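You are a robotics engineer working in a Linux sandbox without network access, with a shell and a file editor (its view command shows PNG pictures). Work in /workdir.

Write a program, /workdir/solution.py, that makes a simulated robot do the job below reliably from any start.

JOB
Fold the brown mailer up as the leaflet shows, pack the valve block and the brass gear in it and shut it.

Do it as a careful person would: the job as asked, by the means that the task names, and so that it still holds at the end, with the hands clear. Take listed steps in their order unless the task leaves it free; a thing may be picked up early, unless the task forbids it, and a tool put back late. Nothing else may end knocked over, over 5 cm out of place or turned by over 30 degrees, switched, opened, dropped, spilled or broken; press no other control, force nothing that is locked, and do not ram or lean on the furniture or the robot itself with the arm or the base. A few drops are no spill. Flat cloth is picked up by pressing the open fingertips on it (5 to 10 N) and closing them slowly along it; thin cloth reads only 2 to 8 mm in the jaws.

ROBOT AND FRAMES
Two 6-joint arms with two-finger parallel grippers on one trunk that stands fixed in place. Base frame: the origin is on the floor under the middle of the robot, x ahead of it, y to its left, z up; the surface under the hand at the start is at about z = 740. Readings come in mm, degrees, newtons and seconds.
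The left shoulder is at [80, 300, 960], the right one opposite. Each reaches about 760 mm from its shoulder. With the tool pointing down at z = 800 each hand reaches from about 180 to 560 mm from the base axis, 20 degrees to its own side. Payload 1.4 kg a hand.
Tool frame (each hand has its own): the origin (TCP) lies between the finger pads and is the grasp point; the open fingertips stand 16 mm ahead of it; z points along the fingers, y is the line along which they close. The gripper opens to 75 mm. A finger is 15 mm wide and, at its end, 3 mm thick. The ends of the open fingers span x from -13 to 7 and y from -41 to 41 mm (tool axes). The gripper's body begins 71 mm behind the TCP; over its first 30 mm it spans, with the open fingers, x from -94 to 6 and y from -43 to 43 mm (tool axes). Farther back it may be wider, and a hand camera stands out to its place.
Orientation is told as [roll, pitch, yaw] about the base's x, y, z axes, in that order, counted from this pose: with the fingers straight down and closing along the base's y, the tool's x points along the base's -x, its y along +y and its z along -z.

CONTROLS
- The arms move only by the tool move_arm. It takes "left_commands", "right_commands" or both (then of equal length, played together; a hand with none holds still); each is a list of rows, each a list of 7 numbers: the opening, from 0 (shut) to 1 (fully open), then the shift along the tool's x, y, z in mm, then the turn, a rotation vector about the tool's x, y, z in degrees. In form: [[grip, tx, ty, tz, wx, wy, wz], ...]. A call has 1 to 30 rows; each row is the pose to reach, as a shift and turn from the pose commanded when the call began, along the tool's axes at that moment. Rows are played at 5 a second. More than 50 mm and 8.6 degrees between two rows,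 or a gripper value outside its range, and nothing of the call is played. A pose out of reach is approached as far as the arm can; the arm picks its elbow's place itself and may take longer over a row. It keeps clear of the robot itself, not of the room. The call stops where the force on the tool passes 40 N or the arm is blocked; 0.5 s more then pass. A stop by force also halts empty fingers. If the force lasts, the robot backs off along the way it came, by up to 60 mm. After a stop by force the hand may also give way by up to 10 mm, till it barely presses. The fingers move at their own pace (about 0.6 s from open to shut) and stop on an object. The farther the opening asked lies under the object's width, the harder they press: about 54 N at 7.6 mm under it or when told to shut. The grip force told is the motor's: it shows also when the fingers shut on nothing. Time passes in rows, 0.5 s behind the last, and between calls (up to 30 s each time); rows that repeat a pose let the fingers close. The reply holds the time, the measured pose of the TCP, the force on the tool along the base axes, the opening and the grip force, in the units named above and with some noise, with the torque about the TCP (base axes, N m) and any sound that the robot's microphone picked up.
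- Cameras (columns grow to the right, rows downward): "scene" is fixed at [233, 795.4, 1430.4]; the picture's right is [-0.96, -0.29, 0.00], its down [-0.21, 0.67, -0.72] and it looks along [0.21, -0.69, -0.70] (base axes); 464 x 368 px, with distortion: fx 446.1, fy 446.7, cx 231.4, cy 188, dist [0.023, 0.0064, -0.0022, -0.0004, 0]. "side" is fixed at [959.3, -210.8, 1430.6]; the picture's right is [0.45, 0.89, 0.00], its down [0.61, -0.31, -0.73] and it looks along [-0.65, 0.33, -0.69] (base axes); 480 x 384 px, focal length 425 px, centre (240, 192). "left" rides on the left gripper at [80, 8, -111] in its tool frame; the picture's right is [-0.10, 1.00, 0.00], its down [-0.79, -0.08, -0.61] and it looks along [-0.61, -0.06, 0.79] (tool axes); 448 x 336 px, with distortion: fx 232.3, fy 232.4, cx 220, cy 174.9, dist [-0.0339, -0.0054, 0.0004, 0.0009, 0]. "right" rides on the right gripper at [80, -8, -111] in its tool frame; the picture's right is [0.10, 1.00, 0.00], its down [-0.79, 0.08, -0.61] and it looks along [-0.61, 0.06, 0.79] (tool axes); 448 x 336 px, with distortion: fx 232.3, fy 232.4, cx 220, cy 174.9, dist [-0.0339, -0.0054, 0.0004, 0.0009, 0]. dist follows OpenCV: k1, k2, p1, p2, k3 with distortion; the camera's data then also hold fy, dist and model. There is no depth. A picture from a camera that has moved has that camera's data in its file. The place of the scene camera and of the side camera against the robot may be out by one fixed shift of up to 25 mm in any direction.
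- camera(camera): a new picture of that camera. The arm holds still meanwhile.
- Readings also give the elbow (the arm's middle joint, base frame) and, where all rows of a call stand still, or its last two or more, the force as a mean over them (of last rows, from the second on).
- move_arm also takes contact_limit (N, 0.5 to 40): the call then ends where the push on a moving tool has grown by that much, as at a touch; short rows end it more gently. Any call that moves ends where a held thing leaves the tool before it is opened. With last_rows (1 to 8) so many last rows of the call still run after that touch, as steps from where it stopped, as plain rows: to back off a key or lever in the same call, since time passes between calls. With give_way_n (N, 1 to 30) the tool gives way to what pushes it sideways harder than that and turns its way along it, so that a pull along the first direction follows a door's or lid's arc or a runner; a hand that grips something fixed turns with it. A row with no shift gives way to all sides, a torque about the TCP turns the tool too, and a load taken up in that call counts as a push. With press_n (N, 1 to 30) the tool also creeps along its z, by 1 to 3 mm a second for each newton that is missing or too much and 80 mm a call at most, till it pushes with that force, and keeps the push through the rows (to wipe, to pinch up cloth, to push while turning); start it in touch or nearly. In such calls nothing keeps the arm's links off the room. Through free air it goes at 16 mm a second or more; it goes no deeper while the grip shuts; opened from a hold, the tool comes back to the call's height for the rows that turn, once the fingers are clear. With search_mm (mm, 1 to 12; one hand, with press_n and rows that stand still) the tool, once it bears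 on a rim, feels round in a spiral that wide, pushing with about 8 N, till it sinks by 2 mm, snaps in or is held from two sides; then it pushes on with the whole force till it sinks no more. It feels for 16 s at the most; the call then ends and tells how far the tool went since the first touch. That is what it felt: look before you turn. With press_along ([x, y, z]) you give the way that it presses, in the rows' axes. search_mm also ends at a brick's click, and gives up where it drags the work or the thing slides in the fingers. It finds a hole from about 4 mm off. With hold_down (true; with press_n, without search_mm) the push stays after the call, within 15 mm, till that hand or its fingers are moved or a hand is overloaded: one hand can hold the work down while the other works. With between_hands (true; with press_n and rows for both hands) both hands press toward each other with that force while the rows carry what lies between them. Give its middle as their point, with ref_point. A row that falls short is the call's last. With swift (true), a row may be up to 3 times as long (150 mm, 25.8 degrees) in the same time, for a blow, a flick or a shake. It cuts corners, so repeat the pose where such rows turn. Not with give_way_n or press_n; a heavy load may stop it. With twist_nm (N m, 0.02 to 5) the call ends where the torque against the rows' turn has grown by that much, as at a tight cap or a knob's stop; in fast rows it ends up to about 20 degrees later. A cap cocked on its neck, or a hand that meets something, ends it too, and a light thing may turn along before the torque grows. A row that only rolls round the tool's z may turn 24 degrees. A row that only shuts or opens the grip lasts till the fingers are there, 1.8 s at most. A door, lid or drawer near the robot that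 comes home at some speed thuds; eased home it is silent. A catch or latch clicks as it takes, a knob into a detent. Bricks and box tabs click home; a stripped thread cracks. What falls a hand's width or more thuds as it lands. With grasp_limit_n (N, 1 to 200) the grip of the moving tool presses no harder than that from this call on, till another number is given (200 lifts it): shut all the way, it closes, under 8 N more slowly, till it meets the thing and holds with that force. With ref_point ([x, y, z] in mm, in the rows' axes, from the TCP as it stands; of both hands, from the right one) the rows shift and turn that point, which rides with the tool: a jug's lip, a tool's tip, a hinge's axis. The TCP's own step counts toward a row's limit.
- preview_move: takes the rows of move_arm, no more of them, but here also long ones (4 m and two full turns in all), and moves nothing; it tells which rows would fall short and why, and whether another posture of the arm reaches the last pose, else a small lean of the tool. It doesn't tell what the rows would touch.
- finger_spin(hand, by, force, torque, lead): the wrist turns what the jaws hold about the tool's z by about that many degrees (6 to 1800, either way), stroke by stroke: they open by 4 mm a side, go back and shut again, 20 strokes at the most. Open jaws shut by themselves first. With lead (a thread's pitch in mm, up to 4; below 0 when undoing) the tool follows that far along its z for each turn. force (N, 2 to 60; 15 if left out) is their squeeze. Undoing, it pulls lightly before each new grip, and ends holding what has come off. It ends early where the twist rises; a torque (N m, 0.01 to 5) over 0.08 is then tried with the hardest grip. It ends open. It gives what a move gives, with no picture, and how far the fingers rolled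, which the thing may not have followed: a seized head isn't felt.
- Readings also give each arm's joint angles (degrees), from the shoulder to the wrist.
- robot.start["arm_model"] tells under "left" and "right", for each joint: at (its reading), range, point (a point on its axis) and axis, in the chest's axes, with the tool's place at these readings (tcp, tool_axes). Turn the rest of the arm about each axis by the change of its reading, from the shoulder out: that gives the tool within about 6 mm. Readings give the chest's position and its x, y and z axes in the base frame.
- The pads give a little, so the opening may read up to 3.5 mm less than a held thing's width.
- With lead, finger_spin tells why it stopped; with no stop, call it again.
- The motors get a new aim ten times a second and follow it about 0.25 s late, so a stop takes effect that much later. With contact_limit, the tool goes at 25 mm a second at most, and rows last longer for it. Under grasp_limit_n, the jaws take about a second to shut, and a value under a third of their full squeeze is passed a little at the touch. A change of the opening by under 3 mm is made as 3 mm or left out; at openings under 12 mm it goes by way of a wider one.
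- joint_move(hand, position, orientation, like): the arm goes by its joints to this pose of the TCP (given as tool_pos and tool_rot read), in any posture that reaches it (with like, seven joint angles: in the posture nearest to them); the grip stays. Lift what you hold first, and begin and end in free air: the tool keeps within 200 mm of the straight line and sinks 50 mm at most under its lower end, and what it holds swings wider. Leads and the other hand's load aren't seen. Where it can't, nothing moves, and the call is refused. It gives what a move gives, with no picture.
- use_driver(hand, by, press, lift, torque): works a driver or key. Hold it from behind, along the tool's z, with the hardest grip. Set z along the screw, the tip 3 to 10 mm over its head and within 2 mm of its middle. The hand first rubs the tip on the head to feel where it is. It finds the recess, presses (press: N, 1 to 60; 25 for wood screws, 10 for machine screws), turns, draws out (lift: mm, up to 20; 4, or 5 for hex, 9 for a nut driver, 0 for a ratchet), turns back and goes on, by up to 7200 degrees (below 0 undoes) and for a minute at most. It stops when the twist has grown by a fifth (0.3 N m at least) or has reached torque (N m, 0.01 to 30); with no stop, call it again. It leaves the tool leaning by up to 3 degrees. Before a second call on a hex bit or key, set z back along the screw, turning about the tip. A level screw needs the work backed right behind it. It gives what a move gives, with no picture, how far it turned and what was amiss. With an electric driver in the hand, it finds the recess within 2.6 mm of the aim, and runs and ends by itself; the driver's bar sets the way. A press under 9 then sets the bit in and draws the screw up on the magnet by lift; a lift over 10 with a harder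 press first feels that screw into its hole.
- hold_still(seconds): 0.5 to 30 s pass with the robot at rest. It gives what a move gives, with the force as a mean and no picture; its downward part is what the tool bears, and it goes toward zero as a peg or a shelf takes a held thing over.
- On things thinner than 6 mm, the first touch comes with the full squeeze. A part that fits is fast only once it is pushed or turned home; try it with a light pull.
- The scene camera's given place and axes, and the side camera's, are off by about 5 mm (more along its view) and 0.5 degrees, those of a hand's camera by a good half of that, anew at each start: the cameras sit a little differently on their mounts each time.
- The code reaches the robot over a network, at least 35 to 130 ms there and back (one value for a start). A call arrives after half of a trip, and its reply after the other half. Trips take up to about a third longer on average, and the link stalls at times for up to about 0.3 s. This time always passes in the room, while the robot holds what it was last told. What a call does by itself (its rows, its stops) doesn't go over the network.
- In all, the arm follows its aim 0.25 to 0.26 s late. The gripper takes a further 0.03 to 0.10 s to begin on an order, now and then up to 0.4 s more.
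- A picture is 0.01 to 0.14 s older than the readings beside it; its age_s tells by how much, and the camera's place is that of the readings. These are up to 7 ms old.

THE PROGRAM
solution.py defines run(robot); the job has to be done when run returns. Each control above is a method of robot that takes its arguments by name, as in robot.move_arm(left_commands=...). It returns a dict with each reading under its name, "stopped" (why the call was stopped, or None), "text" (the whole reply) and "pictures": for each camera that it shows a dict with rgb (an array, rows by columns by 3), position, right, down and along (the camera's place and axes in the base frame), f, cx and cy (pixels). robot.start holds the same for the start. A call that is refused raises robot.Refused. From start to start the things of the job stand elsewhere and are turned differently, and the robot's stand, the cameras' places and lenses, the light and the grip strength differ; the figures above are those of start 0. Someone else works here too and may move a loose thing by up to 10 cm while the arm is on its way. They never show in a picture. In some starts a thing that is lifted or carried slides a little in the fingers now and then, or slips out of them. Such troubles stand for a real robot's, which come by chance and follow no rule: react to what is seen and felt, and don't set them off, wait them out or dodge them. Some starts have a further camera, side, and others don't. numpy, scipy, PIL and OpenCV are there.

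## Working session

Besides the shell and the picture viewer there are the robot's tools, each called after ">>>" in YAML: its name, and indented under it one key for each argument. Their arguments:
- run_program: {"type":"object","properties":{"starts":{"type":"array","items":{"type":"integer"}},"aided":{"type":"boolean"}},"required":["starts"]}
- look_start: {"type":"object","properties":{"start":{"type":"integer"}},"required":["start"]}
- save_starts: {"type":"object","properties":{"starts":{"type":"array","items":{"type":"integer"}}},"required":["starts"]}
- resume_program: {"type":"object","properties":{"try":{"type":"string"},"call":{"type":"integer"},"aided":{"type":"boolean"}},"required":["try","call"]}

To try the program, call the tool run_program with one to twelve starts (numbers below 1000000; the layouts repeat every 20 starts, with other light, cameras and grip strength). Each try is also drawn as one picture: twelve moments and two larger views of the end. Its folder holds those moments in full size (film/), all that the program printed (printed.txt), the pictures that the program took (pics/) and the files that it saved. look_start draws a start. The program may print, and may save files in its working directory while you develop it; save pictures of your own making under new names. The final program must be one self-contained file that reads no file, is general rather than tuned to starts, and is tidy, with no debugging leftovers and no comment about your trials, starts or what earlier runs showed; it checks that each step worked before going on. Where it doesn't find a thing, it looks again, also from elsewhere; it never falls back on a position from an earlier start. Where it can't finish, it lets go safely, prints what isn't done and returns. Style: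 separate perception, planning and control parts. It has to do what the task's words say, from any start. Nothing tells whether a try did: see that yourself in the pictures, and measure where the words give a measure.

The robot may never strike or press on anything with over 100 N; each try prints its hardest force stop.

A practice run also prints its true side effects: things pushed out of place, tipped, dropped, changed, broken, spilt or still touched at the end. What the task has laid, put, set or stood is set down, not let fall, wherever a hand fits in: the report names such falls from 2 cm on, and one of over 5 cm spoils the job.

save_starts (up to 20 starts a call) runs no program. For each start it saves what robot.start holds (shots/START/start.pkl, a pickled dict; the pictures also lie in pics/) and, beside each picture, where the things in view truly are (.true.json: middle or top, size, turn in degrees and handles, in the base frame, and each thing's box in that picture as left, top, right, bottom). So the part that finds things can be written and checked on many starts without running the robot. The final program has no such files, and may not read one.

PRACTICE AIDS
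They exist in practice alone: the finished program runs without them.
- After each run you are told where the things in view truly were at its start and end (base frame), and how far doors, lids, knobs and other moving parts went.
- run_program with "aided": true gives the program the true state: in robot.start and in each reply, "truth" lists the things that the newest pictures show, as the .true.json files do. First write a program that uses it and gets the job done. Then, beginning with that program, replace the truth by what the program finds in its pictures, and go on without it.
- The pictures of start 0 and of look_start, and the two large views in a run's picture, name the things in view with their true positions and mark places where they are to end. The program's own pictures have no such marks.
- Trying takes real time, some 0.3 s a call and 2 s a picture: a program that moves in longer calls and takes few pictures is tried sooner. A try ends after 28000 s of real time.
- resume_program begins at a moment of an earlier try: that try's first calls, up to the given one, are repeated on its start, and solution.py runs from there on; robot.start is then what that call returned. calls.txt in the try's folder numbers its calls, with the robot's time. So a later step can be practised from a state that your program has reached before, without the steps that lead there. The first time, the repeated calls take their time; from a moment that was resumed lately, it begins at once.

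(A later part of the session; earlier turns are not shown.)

```bash
cd /workdir && cat src/a_geometry.py src/b_models.py
```

```text
"""Fold a roll-end mailer, pack a valve block and a brass gear in it and shut it."""
import re
from itertools import product
from typing import NamedTuple

import cv2
import numpy as np
from scipy.optimize import least_squares, minimize
from scipy.spatial.transform import Rotation

# ======================================================================
# Geometry: poses are 4 x 4 matrices; lengths are in mm, angles in degrees
# ======================================================================

HANDS = ("left", "right")
SIDE = {"left": 1, "right": -1}
OTHER = {"left": "right", "right": "left"}
X, Y, Z = np.eye(3)
POINTING_DOWN = np.diag([-1.0, 1.0, -1.0])


def cos(a):
    return np.cos(np.radians(a))


def sin(a):
    return np.sin(np.radians(a))


def unit(v):
    v = np.asarray(v, float)
    return v / np.maximum(np.linalg.norm(v, axis=-1, keepdims=True), 1e-9)


def turn(axis, angle):
    """Rotation matrix about a unit axis."""
    x, y, z = axis
    k = np.array([[0, -z, y], [z, 0, -x], [-y, x, 0]])
    return np.eye(3) + sin(angle) * k + (1 - cos(angle)) * k @ k


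def from_rotvec(v):
    angle = np.linalg.norm(v)
    return turn(np.asarray(v) / angle, angle) if angle > 1e-9 else np.eye(3)


def to_rotvec(rot):
    return Rotation.from_matrix(rot).as_rotvec(degrees=True)


def from_rpy(roll, pitch, yaw):
    return turn(Z, yaw) @ turn(Y, pitch) @ turn(X, roll) @ POINTING_DOWN


def to_rpy(rot):
    return Rotation.from_matrix(rot @ POINTING_DOWN).as_euler("xyz", degrees=True)


def pose(position=(0, 0, 0), rot=None):
    m = np.eye(4)
    m[:3, 3] = position
    if rot is not None:
        m[:3, :3] = rot
    return m


def pose_about(point, rot):
    """The motion that turns by rot about a point."""
    return pose(point - rot @ point, rot)


def small_motion(x):
    """A pose from a shift and a rotation vector."""
    return pose(x[:3], from_rotvec(x[3:]))


def motion_vector(m):
    return np.r_[m[:3, 3], to_rotvec(m[:3, :3])]


def on_table(x, y, yaw, height):
    return pose((x, y, height), turn(Z, yaw))


def between(a, b, share):
    """The pose that lies a share of the way from a to b."""
    spin = to_rotvec(a[:3, :3].T @ b[:3, :3])
    return pose(a[:3, 3] + share * (b[:3, 3] - a[:3, 3]), a[:3, :3] @ from_rotvec(share * spin))


def inverse(m):
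    return pose(-m[:3, :3].T @ m[:3, 3], m[:3, :3].T)


def apply(m, points):
    return np.asarray(points, float) @ m[:3, :3].T + m[:3, 3]


def nearest_rotation(m):
    u, _, vt = np.linalg.svd(m)
    return u @ vt


def yaw_of(m):
    return np.degrees(np.arctan2(m[1, 0], m[0, 0]))


def wrap(angle, period=360.0):
    return (angle + period / 2) % period - period / 2


# ======================================================================
# Models of the mailer and of the robot
# ======================================================================
# The mailer's frame lies in the middle of its floor panel, on the table:
# u (x) points to the lid, v (y) to the left, z up.

TABLE = 740.0
CARD = 3.0
HALF_DEPTH, HALF_WIDTH = 56.5, 98.2
WALL = 62.7
EAR_HINGE, EAR = 95.0, 52.0
LID, HALF_LID, TUCK = 109.8, 86.7, 58.0
WALL_TOP, INNER_WALL = 6.7, 60.0
SIDE_REACH = HALF_WIDTH + WALL + 0.5 + WALL_TOP + INNER_WALL


def _mirrored(half):
    return half + [(u, -v) for u, v in reversed(half)]


def _blank():
    """name -> (parent, point on the crease, crease axis, outline in the flat blank)"""
    d, top = HALF_DEPTH, HALF_DEPTH + WALL
    front = [(-110.2, 0.1), (-113, 7), (-119.9, 10), (-119.9, 95), (-d, 95)]
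    tuck = [(229, 82.6), (268.5, 82.6), (276.5, 78.7), (282.5, 72.5), (286.2, 62)]
    panels = {
        "floor": (None, None, None, _mirrored([(-d, HALF_WIDTH), (d, HALF_WIDTH)])),
        "front": ("floor", (-d, 0), Y, _mirrored(front)),
        "back": ("floor", (d, 0), -Y, _mirrored([(d, 95), (top, 95)])),
        "lid": ("back", (top, 0), -Y, _mirrored([(top, HALF_LID), (229, HALF_LID)])),
        "tuck": ("lid", (229, 0), -Y, _mirrored(tuck)),
    }
    ear = [(59.5, 95), (59.5, 147.5), (101.3, 147.5), (116.3, 122.8), (117.3, 95)]
    wing = [(121, HALF_LID), (124.2, 100), (135.2, 115.8), (149.2, 128.8), (169.2, 141.2), (204.5, 141.2), (222.6, HALF_LID)]
    outer = [(-58, HALF_WIDTH), (-58, 161.4), (58, 161.4), (58, HALF_WIDTH)]
    rim = [(-54.3, 161.4), (-54.3, 168.1), (54.3, 168.1), (54.3, 161.4)]
    edge = [(51.4, 229.3), (40.5, 229.3), (38, 232.3), (22, 232.3), (19.5, 229.3)]
    inner = [(-53.9, 168.1), (53.9, 168.1)] + edge + [(-u, v) for u, v in reversed(edge)]
    for hand, s in SIDE.items():
        for name, parent, hinge, outline in (
                ("front ear", "front", EAR_HINGE, [(-u, v) for u, v in ear]),
                ("back ear", "back", EAR_HINGE, ear),
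                ("wing", "lid", HALF_LID, wing),
                ("outer", "floor", HALF_WIDTH, outer),
                ("rim", f"{hand} outer", 161.4, rim),
                ("inner", f"{hand} rim", 168.1, inner)):
            panels[f"{hand} {name}"] = (parent, (0, s * hinge), s * X, [(u, s * v) for u, v in outline])
    return panels


PANELS = _blank()
SIDE_PARTS = ("outer", "rim", "inner")
CREASES = [name for name in PANELS if name != "floor"]
OUTLINES = {name: np.array([(u, v, CARD / 2) for u, v in p[3]]) for name, p in PANELS.items()}


class Mailer:
    """Where the mailer lies and how far each crease is folded."""

    def __init__(self, frame, angles=None):
        self.frame = frame
        self.angles = dict.fromkeys(CREASES, 0.0)
        self.angles.update(angles or {})

    def folded(self, angles):
        return Mailer(self.frame, {**self.angles, **angles})

    def moved(self, change):
        """change: u, v and yaw, then, if given, the angle of each crease"""
        angles = {name: self.angles[name] + more for name, more in zip(CREASES, change[3:])}
        return Mailer(self.frame @ on_table(*change[:3], 0), {**self.angles, **angles})

    def panel_poses(self):
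        """name -> motion that takes the flat blank's points of that panel to the base frame"""
        poses = {"floor": self.frame}
        for name in CREASES:
            parent, point, axis, _ = PANELS[name]
            poses[name] = poses[parent] @ pose_about(np.array([*point, CARD / 2]), turn(axis, self.angles[name]))
        return poses

    def stacked(self):
        return np.array(list(self.panel_poses().values()))


def _cuboid(x, y, z):
    return np.array([(a, b, c) for a in x for b in y for c in z], float)


class Item(NamedTuple):
    """A thing to pack. Its frame lies under its middle, with x along its length."""
    name: str
    corners: np.ndarray
    width: float
    round: bool
    hue: tuple  # weights for a pixel's tint; the sum passes 1 where the pixel shows the item
    spot: tuple  # its place in the mailer

    @property
    def radius(self):
        return np.linalg.norm(self.corners[:, :2], axis=1).max()


ITEM_HEIGHT = 16.5
BLOCK = Item("valve block", _cuboid((-40, 40), (-18, 18), (0, ITEM_HEIGHT)), 36, False, (3.6, -3.6), (1, 32))
GEAR = Item("brass gear", np.array([(24 * cos(a), 24 * sin(a), z) for a in range(0, 360, 30) for z in (0, ITEM_HEIGHT)]),
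            47, True, (-3.5, 7), (2, -32))


class ArmModel:
    """Forward and inverse kinematics of one arm."""

    JOINTS = [0, 1, 3, 4, 5, 6]
    STIFFNESS = np.array([200, 190, 200, 14.5, 14.5, 6.5])  # N m / rad, motors and links together
    DRAG = np.array([0.6, 1.6, 1.3, 0.22, 0.22, 0.08])  # N m of friction
    FRICTION = np.array([0.05, 0.22, 0.16, 0.6, 0.65, 0.55])  # degrees by which a moving joint trails

    def __init__(self, model, chest):
        self.at, self.range, points, axes = (np.array(model[k], float)[self.JOINTS]
                                             for k in ("at", "range", "point", "axis"))
        self.points, self.axes = points + chest, unit(axes)
        self.tool = pose(np.add(model["tcp"], chest), nearest_rotation(np.array(model["tool_axes"]).T))
        self.stretch = np.linalg.norm(np.diff(self.points[1:4], axis=0), axis=1).sum()
        self.middle = self.solve(pose((375, self.points[0, 1], 850), POINTING_DOWN))[0]

    def chain(self, joints):
        """The tool's pose and each joint's point and axis."""
        m, points, axes = np.eye(4), [], []
        for point, axis, angle in zip(self.points, self.axes, joints - self.at):
            points.append(apply(m, point))
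            axes.append(m[:3, :3] @ axis)
            m = m @ pose_about(point, turn(axis, angle))
        return m @ self.tool, np.array(points), np.array(axes)

    def deflection(self, joints, point, force):
        """By how much the joints must be told to go further, so that a point pushes with a force."""
        _, points, axes = self.chain(joints)
        return np.degrees(np.cross(axes, (point - points) / 1000) @ force / self.STIFFNESS)

    def links(self, joints):
        """Convex pieces that hold the arm's links and its camera."""
        tool, points, _ = self.chain(joints)
        ball = 42 * np.vstack([np.eye(3), -np.eye(3), _cuboid(*[(-0.65, 0.65)] * 3)])
        return [apply(tool, CAMERA_STICK)] + [np.vstack([a + ball, b + ball]) for a, b in zip(points[1:], points[2:])]

    def solve(self, goal, joints=None):
        """Joint angles for a tool pose, and by how much they miss it."""
        joints = self.at.copy() if joints is None else np.array(joints, float)
        for _ in range(40):
            tool, points, axes = self.chain(joints)
            error = np.r_[goal[:3, 3] - tool[:3, 3], 200 * np.radians(to_rotvec(goal[:3, :3] @ tool[:3, :3].T))]
            if np.linalg.norm(error) < 0.05:
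                break
            jac = np.vstack([np.cross(axes, tool[:3, 3] - points).T, 200 * axes.T])
            step = np.degrees(np.linalg.solve(jac.T @ jac + 25 * np.eye(6), jac.T @ error))
            joints = np.clip(joints + step * min(1.0, 25 / np.abs(step).max()), *self.range.T)
        return joints, np.linalg.norm(error)


class Calibration:
    """How an arm and its camera truly stand against what the motors read.

    The errors are six joint offsets, the camera's shift and turn on its mount, and the shift and turn of the arm's base.
    """

    USUAL = np.r_[0, 1.1, 0.25, 0.35, 0, 0, np.zeros(6), 0, 0, 0, 0, -1.15, 0]
    SPREAD = np.r_[0.4, 0.3, 0.3, 2.5, 1.8, 2.2, 2.2, 2.2, 2.5, 0.16, 0.16, 0.16, 2.5, 2.5, 2.5, 0.12, 0.2, 0.12]
    SAG = np.array([0, 0, 0, 0.003, 0.006, 0])
    WEIGHT_AT = np.array([-30.0, 0, -110])

    def __init__(self, model, errors=USUAL):
        self.model, self.errors = model, errors
        read, true = (model.chain(model.middle + offsets)[0][:3, 3] for offsets in (0, errors[:6]))
        self.base = pose(read) @ small_motion(errors[12:]) @ pose(-true)

    def offsets(self, joints):
        """True joint angles less those read."""
        tool, points, axes = self.model.chain(joints)
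        return self.errors[:6] + self.SAG * (np.cross(apply(tool, self.WEIGHT_AT) - points, -Z) * axes).sum(1)

    def correction(self, joints):
        """The motion from the tool's pose as read to its true pose."""
        return self.base @ self.model.chain(joints + self.offsets(joints))[0] @ inverse(self.model.chain(joints)[0])

    def camera(self, joints, reported):
        return self.correction(joints) @ reported @ small_motion(self.errors[6:12])


# Sections through a finger: z in the tool's frame, x of its sloping back, thickness.
FINGER = [(16, -5, 3), (-10, -26, 6), (-37, -50, 17), (-58, -90, 28), (-71, -90, 29)]
TIP = np.array([0.5, 0.0, 16.0])
PALM = np.array([6.0, 0.0, -58.7])
OPENING = 75.0
CAMERA_STICK = _cuboid((-20, 100), (-22, 22), (-138, -105))


def hand_parts(width):
    """Convex pieces of a hand in its tool frame."""
    parts = []
    for s in (1, -1):
        sections = [_cuboid((back, 6), (s * width / 2, s * (width / 2 + thick)), (z,)) for z, back, thick in FINGER]
        parts += [np.vstack(pair) for pair in zip(sections, sections[1:])]
    return parts + [_cuboid((-90, 6), (-30, 30), (-71, -61)), _cuboid((-94, 6), (-45, 45), (-101, -71)),
                    _cuboid((-73, -13), (-30, 30), (-200, -101))]
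```

```bash
cd /workdir && cat src/d_planning.py
```

```text
# ======================================================================
# Planning: tool poses for the left hand in the mailer's frame; the right hand mirrors them
# ======================================================================

MIRROR = np.diag([1.0, -1.0, 1.0, 1.0])


def attitude(lean, swing=0.0, spin=0.0):
    """The hand leans outward by lean, that lean is swung toward the robot, and the hand spins about its fingers."""
    return turn(Z, swing) @ turn(X, -lean) @ from_rpy(0, 0, spin)


class Way(NamedTuple):
    """A way point: the tool's pose, the opening, and the force with which a point of the tool pushes."""
    pose: np.ndarray
    opening: float
    force: np.ndarray = np.zeros(3)
    point: np.ndarray = TIP

    def shifted(self, shift):
        return self._replace(pose=pose(shift) @ self.pose)

    def pushing(self, force):
        return self._replace(force=np.array(force, float))

    def toward(self, other, share):
        rot = between(self.pose, other.pose, share)[:3, :3]
        opening, force, point, place = (a + share * (b - a) for a, b in zip(
            (*self[1:], apply(self.pose, self.point)), (*other[1:], apply(other.pose, other.point))))
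        return Way(pose(place - rot @ point, rot), opening, force, point)


def fingertip_at(place, rot, opening=0.0, finger=1):
    """The way point that puts the inner edge of one fingertip at a place."""
    point = TIP + finger * opening / 2 * Y
    return Way(pose(np.array(place, float) - rot @ point, rot), opening, point=point)


def placed(hand, frame, path):
    """A path planned for the left hand, for this hand in the base frame."""
    flip = np.eye(4) if hand == "left" else MIRROR
    return [Way(frame @ flip @ way.pose @ flip, way.opening, (frame @ flip)[:3, :3] @ way.force, apply(flip, way.point))
            for way in path]


def unplaced(hand, frame, way):
    """The reverse of placed, for one way point."""
    flip = np.eye(4) if hand == "left" else MIRROR
    return placed(hand, flip @ inverse(frame) @ flip, [way])[0]


def withdrawn(way, distance):
    """A way point drawn back along the fingers."""
    return way.shifted(-distance * way.pose[:3, 2])


CREASE_MOMENT = 1.95  # N mm for each mm of a crease's length
ABOVE_TABLE = 2.0


def finger_attitude(heading, tilt, lean):
    """The fingers close along a heading; the hand leans along it, and tilts across it to its camera's side."""
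    return turn(Z, heading) @ turn(X, -lean) @ turn(Y, -tilt) @ from_rpy(0, 0, 0)


class Flap(NamedTuple):
    """A flap that lies flat and is lifted by its edge with the inner face of one open finger."""
    hinge: np.ndarray
    outward: np.ndarray
    length: float
    moment: float
    thrust: float
    rot: np.ndarray
    finger: int

    def way(self, reach, height, push=(0, 0), across=0.0, rot=None, opening=OPENING):
        place = self.hinge + reach * self.outward + height * Z + across * Y
        way = fingertip_at(place, self.rot if rot is None else rot, opening, self.finger)
        return way.pushing(push[0] * self.outward + push[1] * Z)

    def catching(self):
        """Down on the table beside the edge; the press then eases slowly, till the finger slides against the edge."""
        beside, thrust = self.length + 6, min(self.thrust, 9)
        path = [self.way(beside, 10), self.way(beside, ABOVE_TABLE - 4, (0, -5))]
        path += [self.way(self.length, ABOVE_TABLE - 4 * share, (-thrust, -5 * share)) for share in np.linspace(1, 0, 10)]
        return path + [self.way(self.length, ABOVE_TABLE + 1, (-self.thrust, 0))]

    def on_edge(self, angle, share=1.0):
        """The fingertip bears on the edge, along the flap; friction carries the flap."""
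        along, across = share * self.thrust, share * min(1, angle / 13) * self.moment / self.length
        push = -along * cos(angle) - across * sin(angle), across * cos(angle) - along * sin(angle)
        return self.way(self.length * cos(angle), ABOVE_TABLE + self.length * sin(angle), push)

    def on_pad(self, angle, **more):
        """The edge of the raised flap lies against the finger's pad."""
        across = self.moment / self.length
        along = np.interp(angle, (25, 60), (1.2, 0)) * across
        push = -along * cos(angle) - across * sin(angle), across * cos(angle) - along * sin(angle)
        return self.way(self.length * cos(angle) + CARD / 2 * sin(angle), self.length * sin(angle) - 16, push, **more)

    def on_face(self, angle, lever, moment, **more):
        force = moment / lever
        return self.way(lever * cos(angle) + CARD / 2 * sin(angle), CARD / 2 * (1 - cos(angle)) + lever * sin(angle),
                        (-force * sin(angle), force * cos(angle)), **more)


WALL_MOMENT = CREASE_MOMENT * 2 * EAR_HINGE
FRONT = Flap(np.array([-HALF_DEPTH, 24, 0]), -X, WALL, WALL_MOMENT, 10, finger_attitude(-90, 15, -5), -1)
BACK_EAR = Flap(np.array([83, EAR_HINGE, 0]), Y, EAR, CREASE_MOMENT * 58, 8, finger_attitude(0, 12, 6), 1)
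SIDE_WALL = Flap(np.array([0, HALF_WIDTH, 0]), Y, 129.8, CREASE_MOMENT * 115, 5, finger_attitude(0, 25, 5), 1)


def holding(u, v, tilt=35.0, back=8.0):
    """Shut fingertips on the card; the hand is narrow along u."""
    return fingertip_at((u, v, CARD + 5 * sin(tilt) + 3 * sin(back)), finger_attitude(-90, tilt, -back))


class Hold(NamedTuple):
    """Shut fingertips press on the card; the hand comes in from a way point."""
    way: Way
    force: float
    back: float = 90.0
    aside: tuple = (0, 0, 0)

    @property
    def entry(self):
        return withdrawn(self.way, self.back).shifted(self.aside)


HOLD_FOR_BACK = Hold(holding(15, 15, 35, 22), 18)
HOLD_FOR_FRONT = Hold(holding(36, -8, 35, -20), 16, 90, (-30, 0, 20))
HOLD_ASIDE = Hold(fingertip_at((0, 42, CARD + 2.5), finger_attitude(0, 18, 14)), 14, 120, (0, 30, 0))
HOLD_OUTSIDE = Hold(fingertip_at((15, 151, CARD + 2.5), finger_attitude(0, 10, 26)), 16)


def _posts(*posts):
    return [Way(pose(place, finger_attitude(*angles)), 0.0) for place, angles in posts]


STATION = pose((370, 0, TABLE))  # the frame of the poses that don't depend on where the mailer lies
REST, *LOOKOUTS = _posts(((-60, 300, 200), (-45, 10, 0)), ((15, 220, 215), (-26, 7, 0)), ((-40, 260, 205), (-122, 8, 11)))
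SURVEY = _posts(((-25, 205, 130), (-100, 25, -35)), ((55, 0, 120), (-90, 10, 5)), ((15, 140, 130), (-40, 40, 60)),
                ((-50, 40, 175), (55, -10, 50)), ((-65, 30, 155), (40, 30, 5)), ((45, 95, 100), (45, 35, -5)),
                ((40, 75, 135), (55, -20, -5)))
SEARCH = _posts(((30, 370, 215), (0, 10, 0)), ((110, 340, 200), (5, 28, 0)), ((-60, 380, 220), (0, -8, 0)),
                ((100, 170, 210), (-10, 22, 0)))
OVER_BOX = _posts(((-40, 150, 150), (-80, 5, 0)), ((-14, 22, 105), (-90, -7, 0)))  # in the mailer's frame
SHELF_FRONT, SHELF_TOP = 175.0, 865.0


def intrusion(way, table):
    """How far a hand would reach into the robot's own shelf, or past the free top of the table, where the leaflet leans."""
    x, y, z = apply(way.pose, np.vstack(hand_parts(way.opening) + [CAMERA_STICK])).T
    depth = np.minimum(SHELF_FRONT - x, SHELF_TOP - z)
    if table:
        depth = np.maximum(depth, np.minimum(x - 0.4 * (z - TABLE) - table.far, 320 - np.abs(y)))
    return depth.max()


def feasible(arm, table, path):
    """Whether an arm reaches these way points with room to spare."""
    joints = arm.middle
    for way in path:
        joints, miss = arm.solve(way.pose, joints)
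        if miss > 0.5 or np.abs(joints[:, None] - arm.range).min() < 4 or intrusion(way, table) > -6:
            return False
        if np.linalg.norm(arm.chain(joints)[1][3] - arm.points[1]) > arm.stretch - 8:
            return False
    return True


def sliding(hand, arm, table, mailer, goal):
    """Shut fingers go into the notch between back ear and wing, and take the blank along to a goal.

    They lean ahead, so that their tips brush lightly over the table.
    """
    back = Mailer(np.eye(4), mailer.angles).panel_poses()["back"]
    dip = min(WALL * sin(mailer.angles["back"]), 9) + 1
    mouth, seat, clear = (apply(back, (u, SIDE[hand] * (v + dip), 0)) - dip * Z for u, v in ((128, 124), (121, 100), (123, 110)))
    line = [apply(between(mailer.frame, goal, share), seat) for share in (0, 0.25, 0.5, 0.75, 1, 1, 1)]
    places = [apply(mailer.frame, mouth) + height * Z for height in (90, 20, 8, 0)] + line
    places += [line[-1] + 2 * Z, apply(goal, clear) + 10 * Z, apply(goal, mouth) + 90 * Z]
    for ahead, angles in product((15, 7, 0), ((-90, 16, 0), (-90, 16, -10), (-65, 20, -18), (-45, 25, -25))):
        rot = turn(unit(np.cross(Z, line[-1] - line[0])), ahead) @ placed(hand, np.eye(4), [Way(pose(rot=finger_attitude(*angles)), 0)])[0].pose[:3, :3]
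        path = [fingertip_at(place + np.abs(rot[2, :2]) @ (5.5, 3) * Z, rot) for place in places]
        if feasible(arm, table, path):
            return path
    return None


class Grasp(NamedTuple):
    """The fingers reach down the sides of an item; they close along y of the frame."""
    hand: str
    frame: np.ndarray
    tilt: float
    lean: float

    def way(self, opening, height=0.0):
        place = 2 * self.tilt / PACKING_TILT, 0, 5.5 + height + max(opening, 36) / 2 * abs(sin(self.lean))
        return placed(self.hand, self.frame, [fingertip_at(place, finger_attitude(0, self.tilt, self.lean), opening, 0)])[0]

    def reachable(self, arm, table):
        return feasible(arm, table, [withdrawn(self.way(OPENING), back) for back in (HOVER, 100, 80, 60, 0)] + [self.way(0, 25)])


PACKING_TILT, HOVER = 35.0, 120.0
CLEARING = 355.0  # how far to either side the hands pass low over the table while they fold


def grasps(hand, item, frame):
    """Ways to take an item, the best first."""
    turns = np.arange(-120, 76, 15) if item.round else wrap(SIDE[hand] * yaw_of(frame) + np.array([0, 180]))
    options = [(abs(heading + 10) / 60 + abs(tilt - PACKING_TILT) / 4 + abs(lean) / 3, heading, tilt, lean)
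               for heading in turns if -140 < heading < 95 for tilt in (PACKING_TILT, 45, 20, 5) for lean in (0, -7, 7, -13, 13)]
    return [Grasp(hand, on_table(*frame[:2, 3], SIDE[hand] * heading, TABLE), tilt, lean) for _, heading, tilt, lean in sorted(options)]


def gap_to_blank(point, start, goal):
    """How near the flat blank comes to a point while it slides from one frame to another."""
    spots = np.array([apply(inverse(between(start, goal, share)), point) for share in np.linspace(0, 1, 12)])
    return 0.0 if (panel_at(spots) >= 0).any() else np.linalg.norm((spots[:, None] - EDGE_POINT)[..., :2], axis=2).min()


def out_of_the_way(item, frame, start, goal):
    return np.abs(apply(frame, item.corners)[:, 1]).min() > CLEARING and gap_to_blank(frame[:3, 3], start, goal) > item.radius + 12


def parking_places(hand, item, table, start, goal):
    """Frames where an item can wait while the mailer is folded, the best first."""
    frames = [on_table(x, SIDE[hand] * y, 0, TABLE) for y in (395, 430, 465, 500) for x in (430, 480, 380, 530, 330)]
    return [frame for frame in frames if table.bears(frame[:3, 3], item.radius + 15) and out_of_the_way(item, frame, start, goal)]


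def lift_path(flap, angle):
    """From the caught edge up to an angle."""
    return [flap.on_edge(a) for a in np.linspace(0, angle, int(angle // 6) + 1)[1:]]


def sprung_back(angle):
    """Where a crease comes to rest after it was folded to an angle."""
    return 0.57 * (angle - 12)


def release_path(flap, angle):
    """Back down to where the flap rests, and off its edge."""
    rest = sprung_back(angle)
    back = [flap.on_edge(a, share) for a, share in zip(np.linspace(angle, rest, 4), (0.7, 0.5, 0.3, 0))]
    return back + [back[-1].shifted(10 * flap.outward + 3 * Z)]


def wall_moment(angle):
    """What it takes to hold a wall at an angle; near the floor its ears press on the side walls."""
    return np.interp(angle, (0, 13, 133, 146), (0, 1, 1, 2.5)) * WALL_MOMENT


def sweep(way_at, start, end, step=8):
    return [way_at(a) for a in np.linspace(start, end, int(abs(end - start) // step) + 2)]


def slack(path):
    return [way.pushing((0, 0, 0)) for way in path]


def behind_back_wall(angle, lever, v, gap):
    """A place outside the back wall, or the lid that goes on from it, and the push that holds the wall there."""
    bend = min(angle, 13) * max(0, 1 - WALL / lever)
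    outward = np.array([sin(angle + bend), 0, -cos(angle + bend)])
    top = np.array([HALF_DEPTH + WALL * cos(angle), v, CARD / 2 + WALL * sin(angle)])
    place = top + (lever - WALL) * np.cross(outward, Y) + (CARD / 2 + gap) * outward
    return place, -outward * wall_moment(angle) / lever


def ear_root_path():
    """One open finger slides in under the raised ear, wedges it up and lifts the back wall by the ear's root."""
    flat, steep, thrust = attitude(62, 10), attitude(38, 5), np.array([0, -6, 0])
    path = [fingertip_at((u, v, z), flat, OPENING) for u, v, z in ((95, 165, 50), (97, 152, 9), (104, 112, 5))]
    path += [fingertip_at((106, v, 3), rot, OPENING).pushing(thrust * k) for v, rot, k in ((103, flat, 0.5), (98, steep, 1))]
    for angle in (0, 6, 13, 22, 32, 42, 52):
        place, push = behind_back_wall(angle, 49.5, 98, -3)
        path.append(fingertip_at(place, turn(Y, -0.8 * angle) @ steep, OPENING).pushing(push + thrust))
    return path


def at_back_wall(angle):
    """Shut fingers carry the lid's far end over, and move down to the wall for the last of the way."""
    share = np.interp(angle, (80, 115), (0, 1))
    rot = between(pose(rot=attitude(72, np.interp(angle, (25, 70), (17, 10)))), pose(rot=finger_attitude(-90, 42, 5)), share)[:3, :3]
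    place, push = behind_back_wall(angle, np.interp(angle, (25, 95, 115, 138), (180, 176, 125, 66)), 84 - 20 * share, 7 - 3.5 * share)
    point = TIP - 24 * (1 - share) * Z
    return Way(pose(place - rot @ point, rot), 0.0, push, point)


def at_front_wall(angle):
    """The near finger pushes the wall over; the wall's top passes between the fingers."""
    rot = finger_attitude(-90, np.interp(angle, (40, 80), (15, 35)), -np.interp(angle, (100, 150), (5, 10)))
    more = dict(rot=rot, across=np.interp(angle, (70, 130), (0, 22)), opening=np.interp(angle, (45, 100), (OPENING, 24)))
    return FRONT.on_pad(angle, **more) if angle < 85 else FRONT.on_face(angle, np.interp(angle, (110, 140), (45, 50)), 0.7 * WALL_MOMENT, **more)


def nudging_front_wall(angle):
    return FRONT.on_face(angle, 50, 0.3 * WALL_MOMENT, rot=finger_attitude(-90, 38, -22), across=36, opening=0).shifted(-3 * X)


def ear_pose(wall, wall_angle, angle):
    return Mailer(np.eye(4), {wall: wall_angle, f"left {wall} ear": angle}).panel_poses()[f"left {wall} ear"]


def at_ear(wall, wall_angle, angle):
    """Shut fingers on the outer face of the left ear of the front or back wall."""
    panel, lever = ear_pose(wall, wall_angle, angle), 40
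    if wall == "front":
        u, gap = -HALF_DEPTH - np.interp(angle, (60, 120), (12, 20)), 5.5
        rot = finger_attitude(-90, np.interp(angle, (60, 130), (42, 38)), np.interp(angle, (0, 150), (-8, 8)))
    else:
        u, gap = HALF_DEPTH + np.interp(angle, (20, 90), (36, 25)), 4
        rot = finger_attitude(0, np.interp(angle, (20, 100), (12, 32)), np.interp(angle, (10, 90, 150), (62, 30, 25)))
    place = apply(panel, (u, EAR_HINGE + lever, -gap))
    return fingertip_at(place, rot).pushing(panel[:3, 2] * CREASE_MOMENT * 58 / lever)


def on_back_ear(wall_angle, opening=0.0, height=0.0):
    """The fingers take the back wall's ear by its faces and turn with the wall."""
    place = apply(ear_pose("back", wall_angle, 90), (HALF_DEPTH + 33, EAR_HINGE + 37, CARD / 2))
    return fingertip_at(place + height * (Z - 0.85 * X), finger_attitude(0, max(wall_angle - 45, -2) + height / 4, 0), opening, 0)


def at_side(angle):
    """Up to 90 degrees the side rises as one; from there to 270 the inner wall rolls over, ending between the fingers."""
    bend = max(angle - 90, 0)
    angles = {"left outer": min(angle, 90), "left rim": min(bend, 90), "left inner": max(bend - 90, 0)}
    panel = Mailer(np.eye(4), angles).panel_poses()["left inner"]
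    lever = np.interp(angle, (40, 90), (45, 34))
    rot = finger_attitude(0, np.interp(angle, (10, 70, 150), (12, 30, 38)), np.interp(angle, (10, 90, 180, 250), (62, 22, 18, 0)))
    place = apply(panel, (0, 168.1 + lever, -np.interp(angle, (90, 180, 230), (5, 3, 0))))
    across = (HALF_WIDTH + CARD / 2 - place[1]) / rot[1, 1]
    opening = np.interp(angle, (90, 130), (0, 60)) if angle < 180 else min(60, across + 2)
    force = CREASE_MOMENT * 112 / (lever + np.interp(angle, (90, 105), (70, 3))) * panel[:3, 2]
    if angle > 180:
        force[1] = -np.interp(angle, (180, 240), (0, 2))
    return fingertip_at(place, rot, opening, -1).pushing(force)


def on_rim(opening, height=0.0, force=0.0):
    """The fingers straddle the double wall, and the palm lies over its top."""
    rot = finger_attitude(0, 43, 0)
    return Way(pose(np.array([-30, 94.5, 68 + height]) - rot @ PALM, rot), opening, -force * Z, PALM)


def at_foot_of_side(opening, lean=0.0):
    """The fingertips straddle the double wall just over the floor."""
    return fingertip_at((0, 100.5 - max(opening, 12) / 2 + 3 * (opening > 0), 9.5), finger_attitude(0, 28, lean), opening, 0)


def lid_panel(name, lid=0.0, tuck=0.0, wing=0.0):
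    return Mailer(np.eye(4), {"back": 90, "lid": lid, "tuck": tuck, "left wing": wing}).panel_poses()[name]


LID_ROOT, LID_END = HALF_DEPTH + WALL, HALF_DEPTH + WALL + LID


def on_front_wall(opening):
    return fingertip_at((-HALF_DEPTH, 25, 38), finger_attitude(-90, 30, 0), opening, 0)


def at_wing(angle):
    """The near finger pushes the wing round; the far one comes up behind the lid and bears against it."""
    panel, lever = lid_panel("left wing", wing=angle), 36
    rot = finger_attitude(-90, np.interp(angle, (0, 60, 115), (52, 58, 76)), 0)
    place = apply(panel, (LID_ROOT + 50, HALF_LID + lever, -np.interp(angle, (0, 90), (5, 0))))
    opening = min(60, HALF_DEPTH + CARD / 2 + np.interp(angle, (105, 135), (14, 0)) - place[0])
    force = CREASE_MOMENT * 100 / lever * panel[:3, 2]
    force[0] = min(force[0], 0)
    return fingertip_at(place, rot, opening, -1).pushing(force * np.interp(angle, (130, 165), (1, 0)))


def on_tuck(angle, opening=0.0):
    """The fingers take the tuck by its faces and turn with it; opened, the upper one pushes it on."""
    place = apply(lid_panel("tuck", tuck=angle), (LID_END + 41, 25, 0 if opening else CARD / 2))
    return fingertip_at(place, finger_attitude(-90, 45, -min(angle, 72)), opening, 1)


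JAW_DEPTH = 45.0


def over_tuck(depth):
    """The jaws go down over the lid and narrow, so that the near finger folds the tuck in between them."""
    far, near = np.interp(depth, (8, 32), (22, 2)), np.interp(depth, (-26, 0, 20, JAW_DEPTH), (-39, -45, -43, -38))
    place, opening = (HALF_DEPTH + CARD / 2 + far, 20, WALL + LID + 3 - depth), far - near
    force = np.interp(depth, (-25, 0, 25), (0, 4, 4)) * np.array([0.15, 0, -1])
    return fingertip_at(place, finger_attitude(-90, 35, 0), opening, 1).pushing(force)


def carrying_lid(angle, opening=40.0, force=4.0):
    """Lid and tuck lie between the jaws and turn with the hand; the far pad bears on the lid's end."""
    lean = angle + min(angle / 2, 4)
    place = apply(lid_panel("lid", lid=angle), (LID_END + CARD / 2, 20, 0)) + JAW_DEPTH * np.array([sin(lean), 0, -cos(lean)])
    return fingertip_at(place, finger_attitude(-90, 35, -lean), opening, 1).pushing(-force * Z)


def astride_lid(lid, tuck, force=0.0):
    """One fingertip stands on the tuck and, once the hand may lean, one on the lid; each stays on its spot."""
    near = apply(lid_panel("tuck", lid=lid, tuck=tuck), (LID_END + 35, 20, 0))
    span = apply(lid_panel("lid", lid=lid), (LID_END - 42, 20, 0)) - near
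    rot = finger_attitude(-90, 28, -max(np.degrees(np.arctan2(span[2], span[0])), 0))
    return fingertip_at(near - 2.5 * rot[:, 2], rot, np.linalg.norm(span), -1).pushing(-force * Z)


def on_lid(lid, lean, opening, force):
    """The far fingertip presses on the lid."""
    place = apply(lid_panel("lid", lid=lid), (LID_END - 42, 20, -2.5))
    return fingertip_at(place, finger_attitude(-90, 28, -lean), opening, 1).pushing(-force * Z)
```

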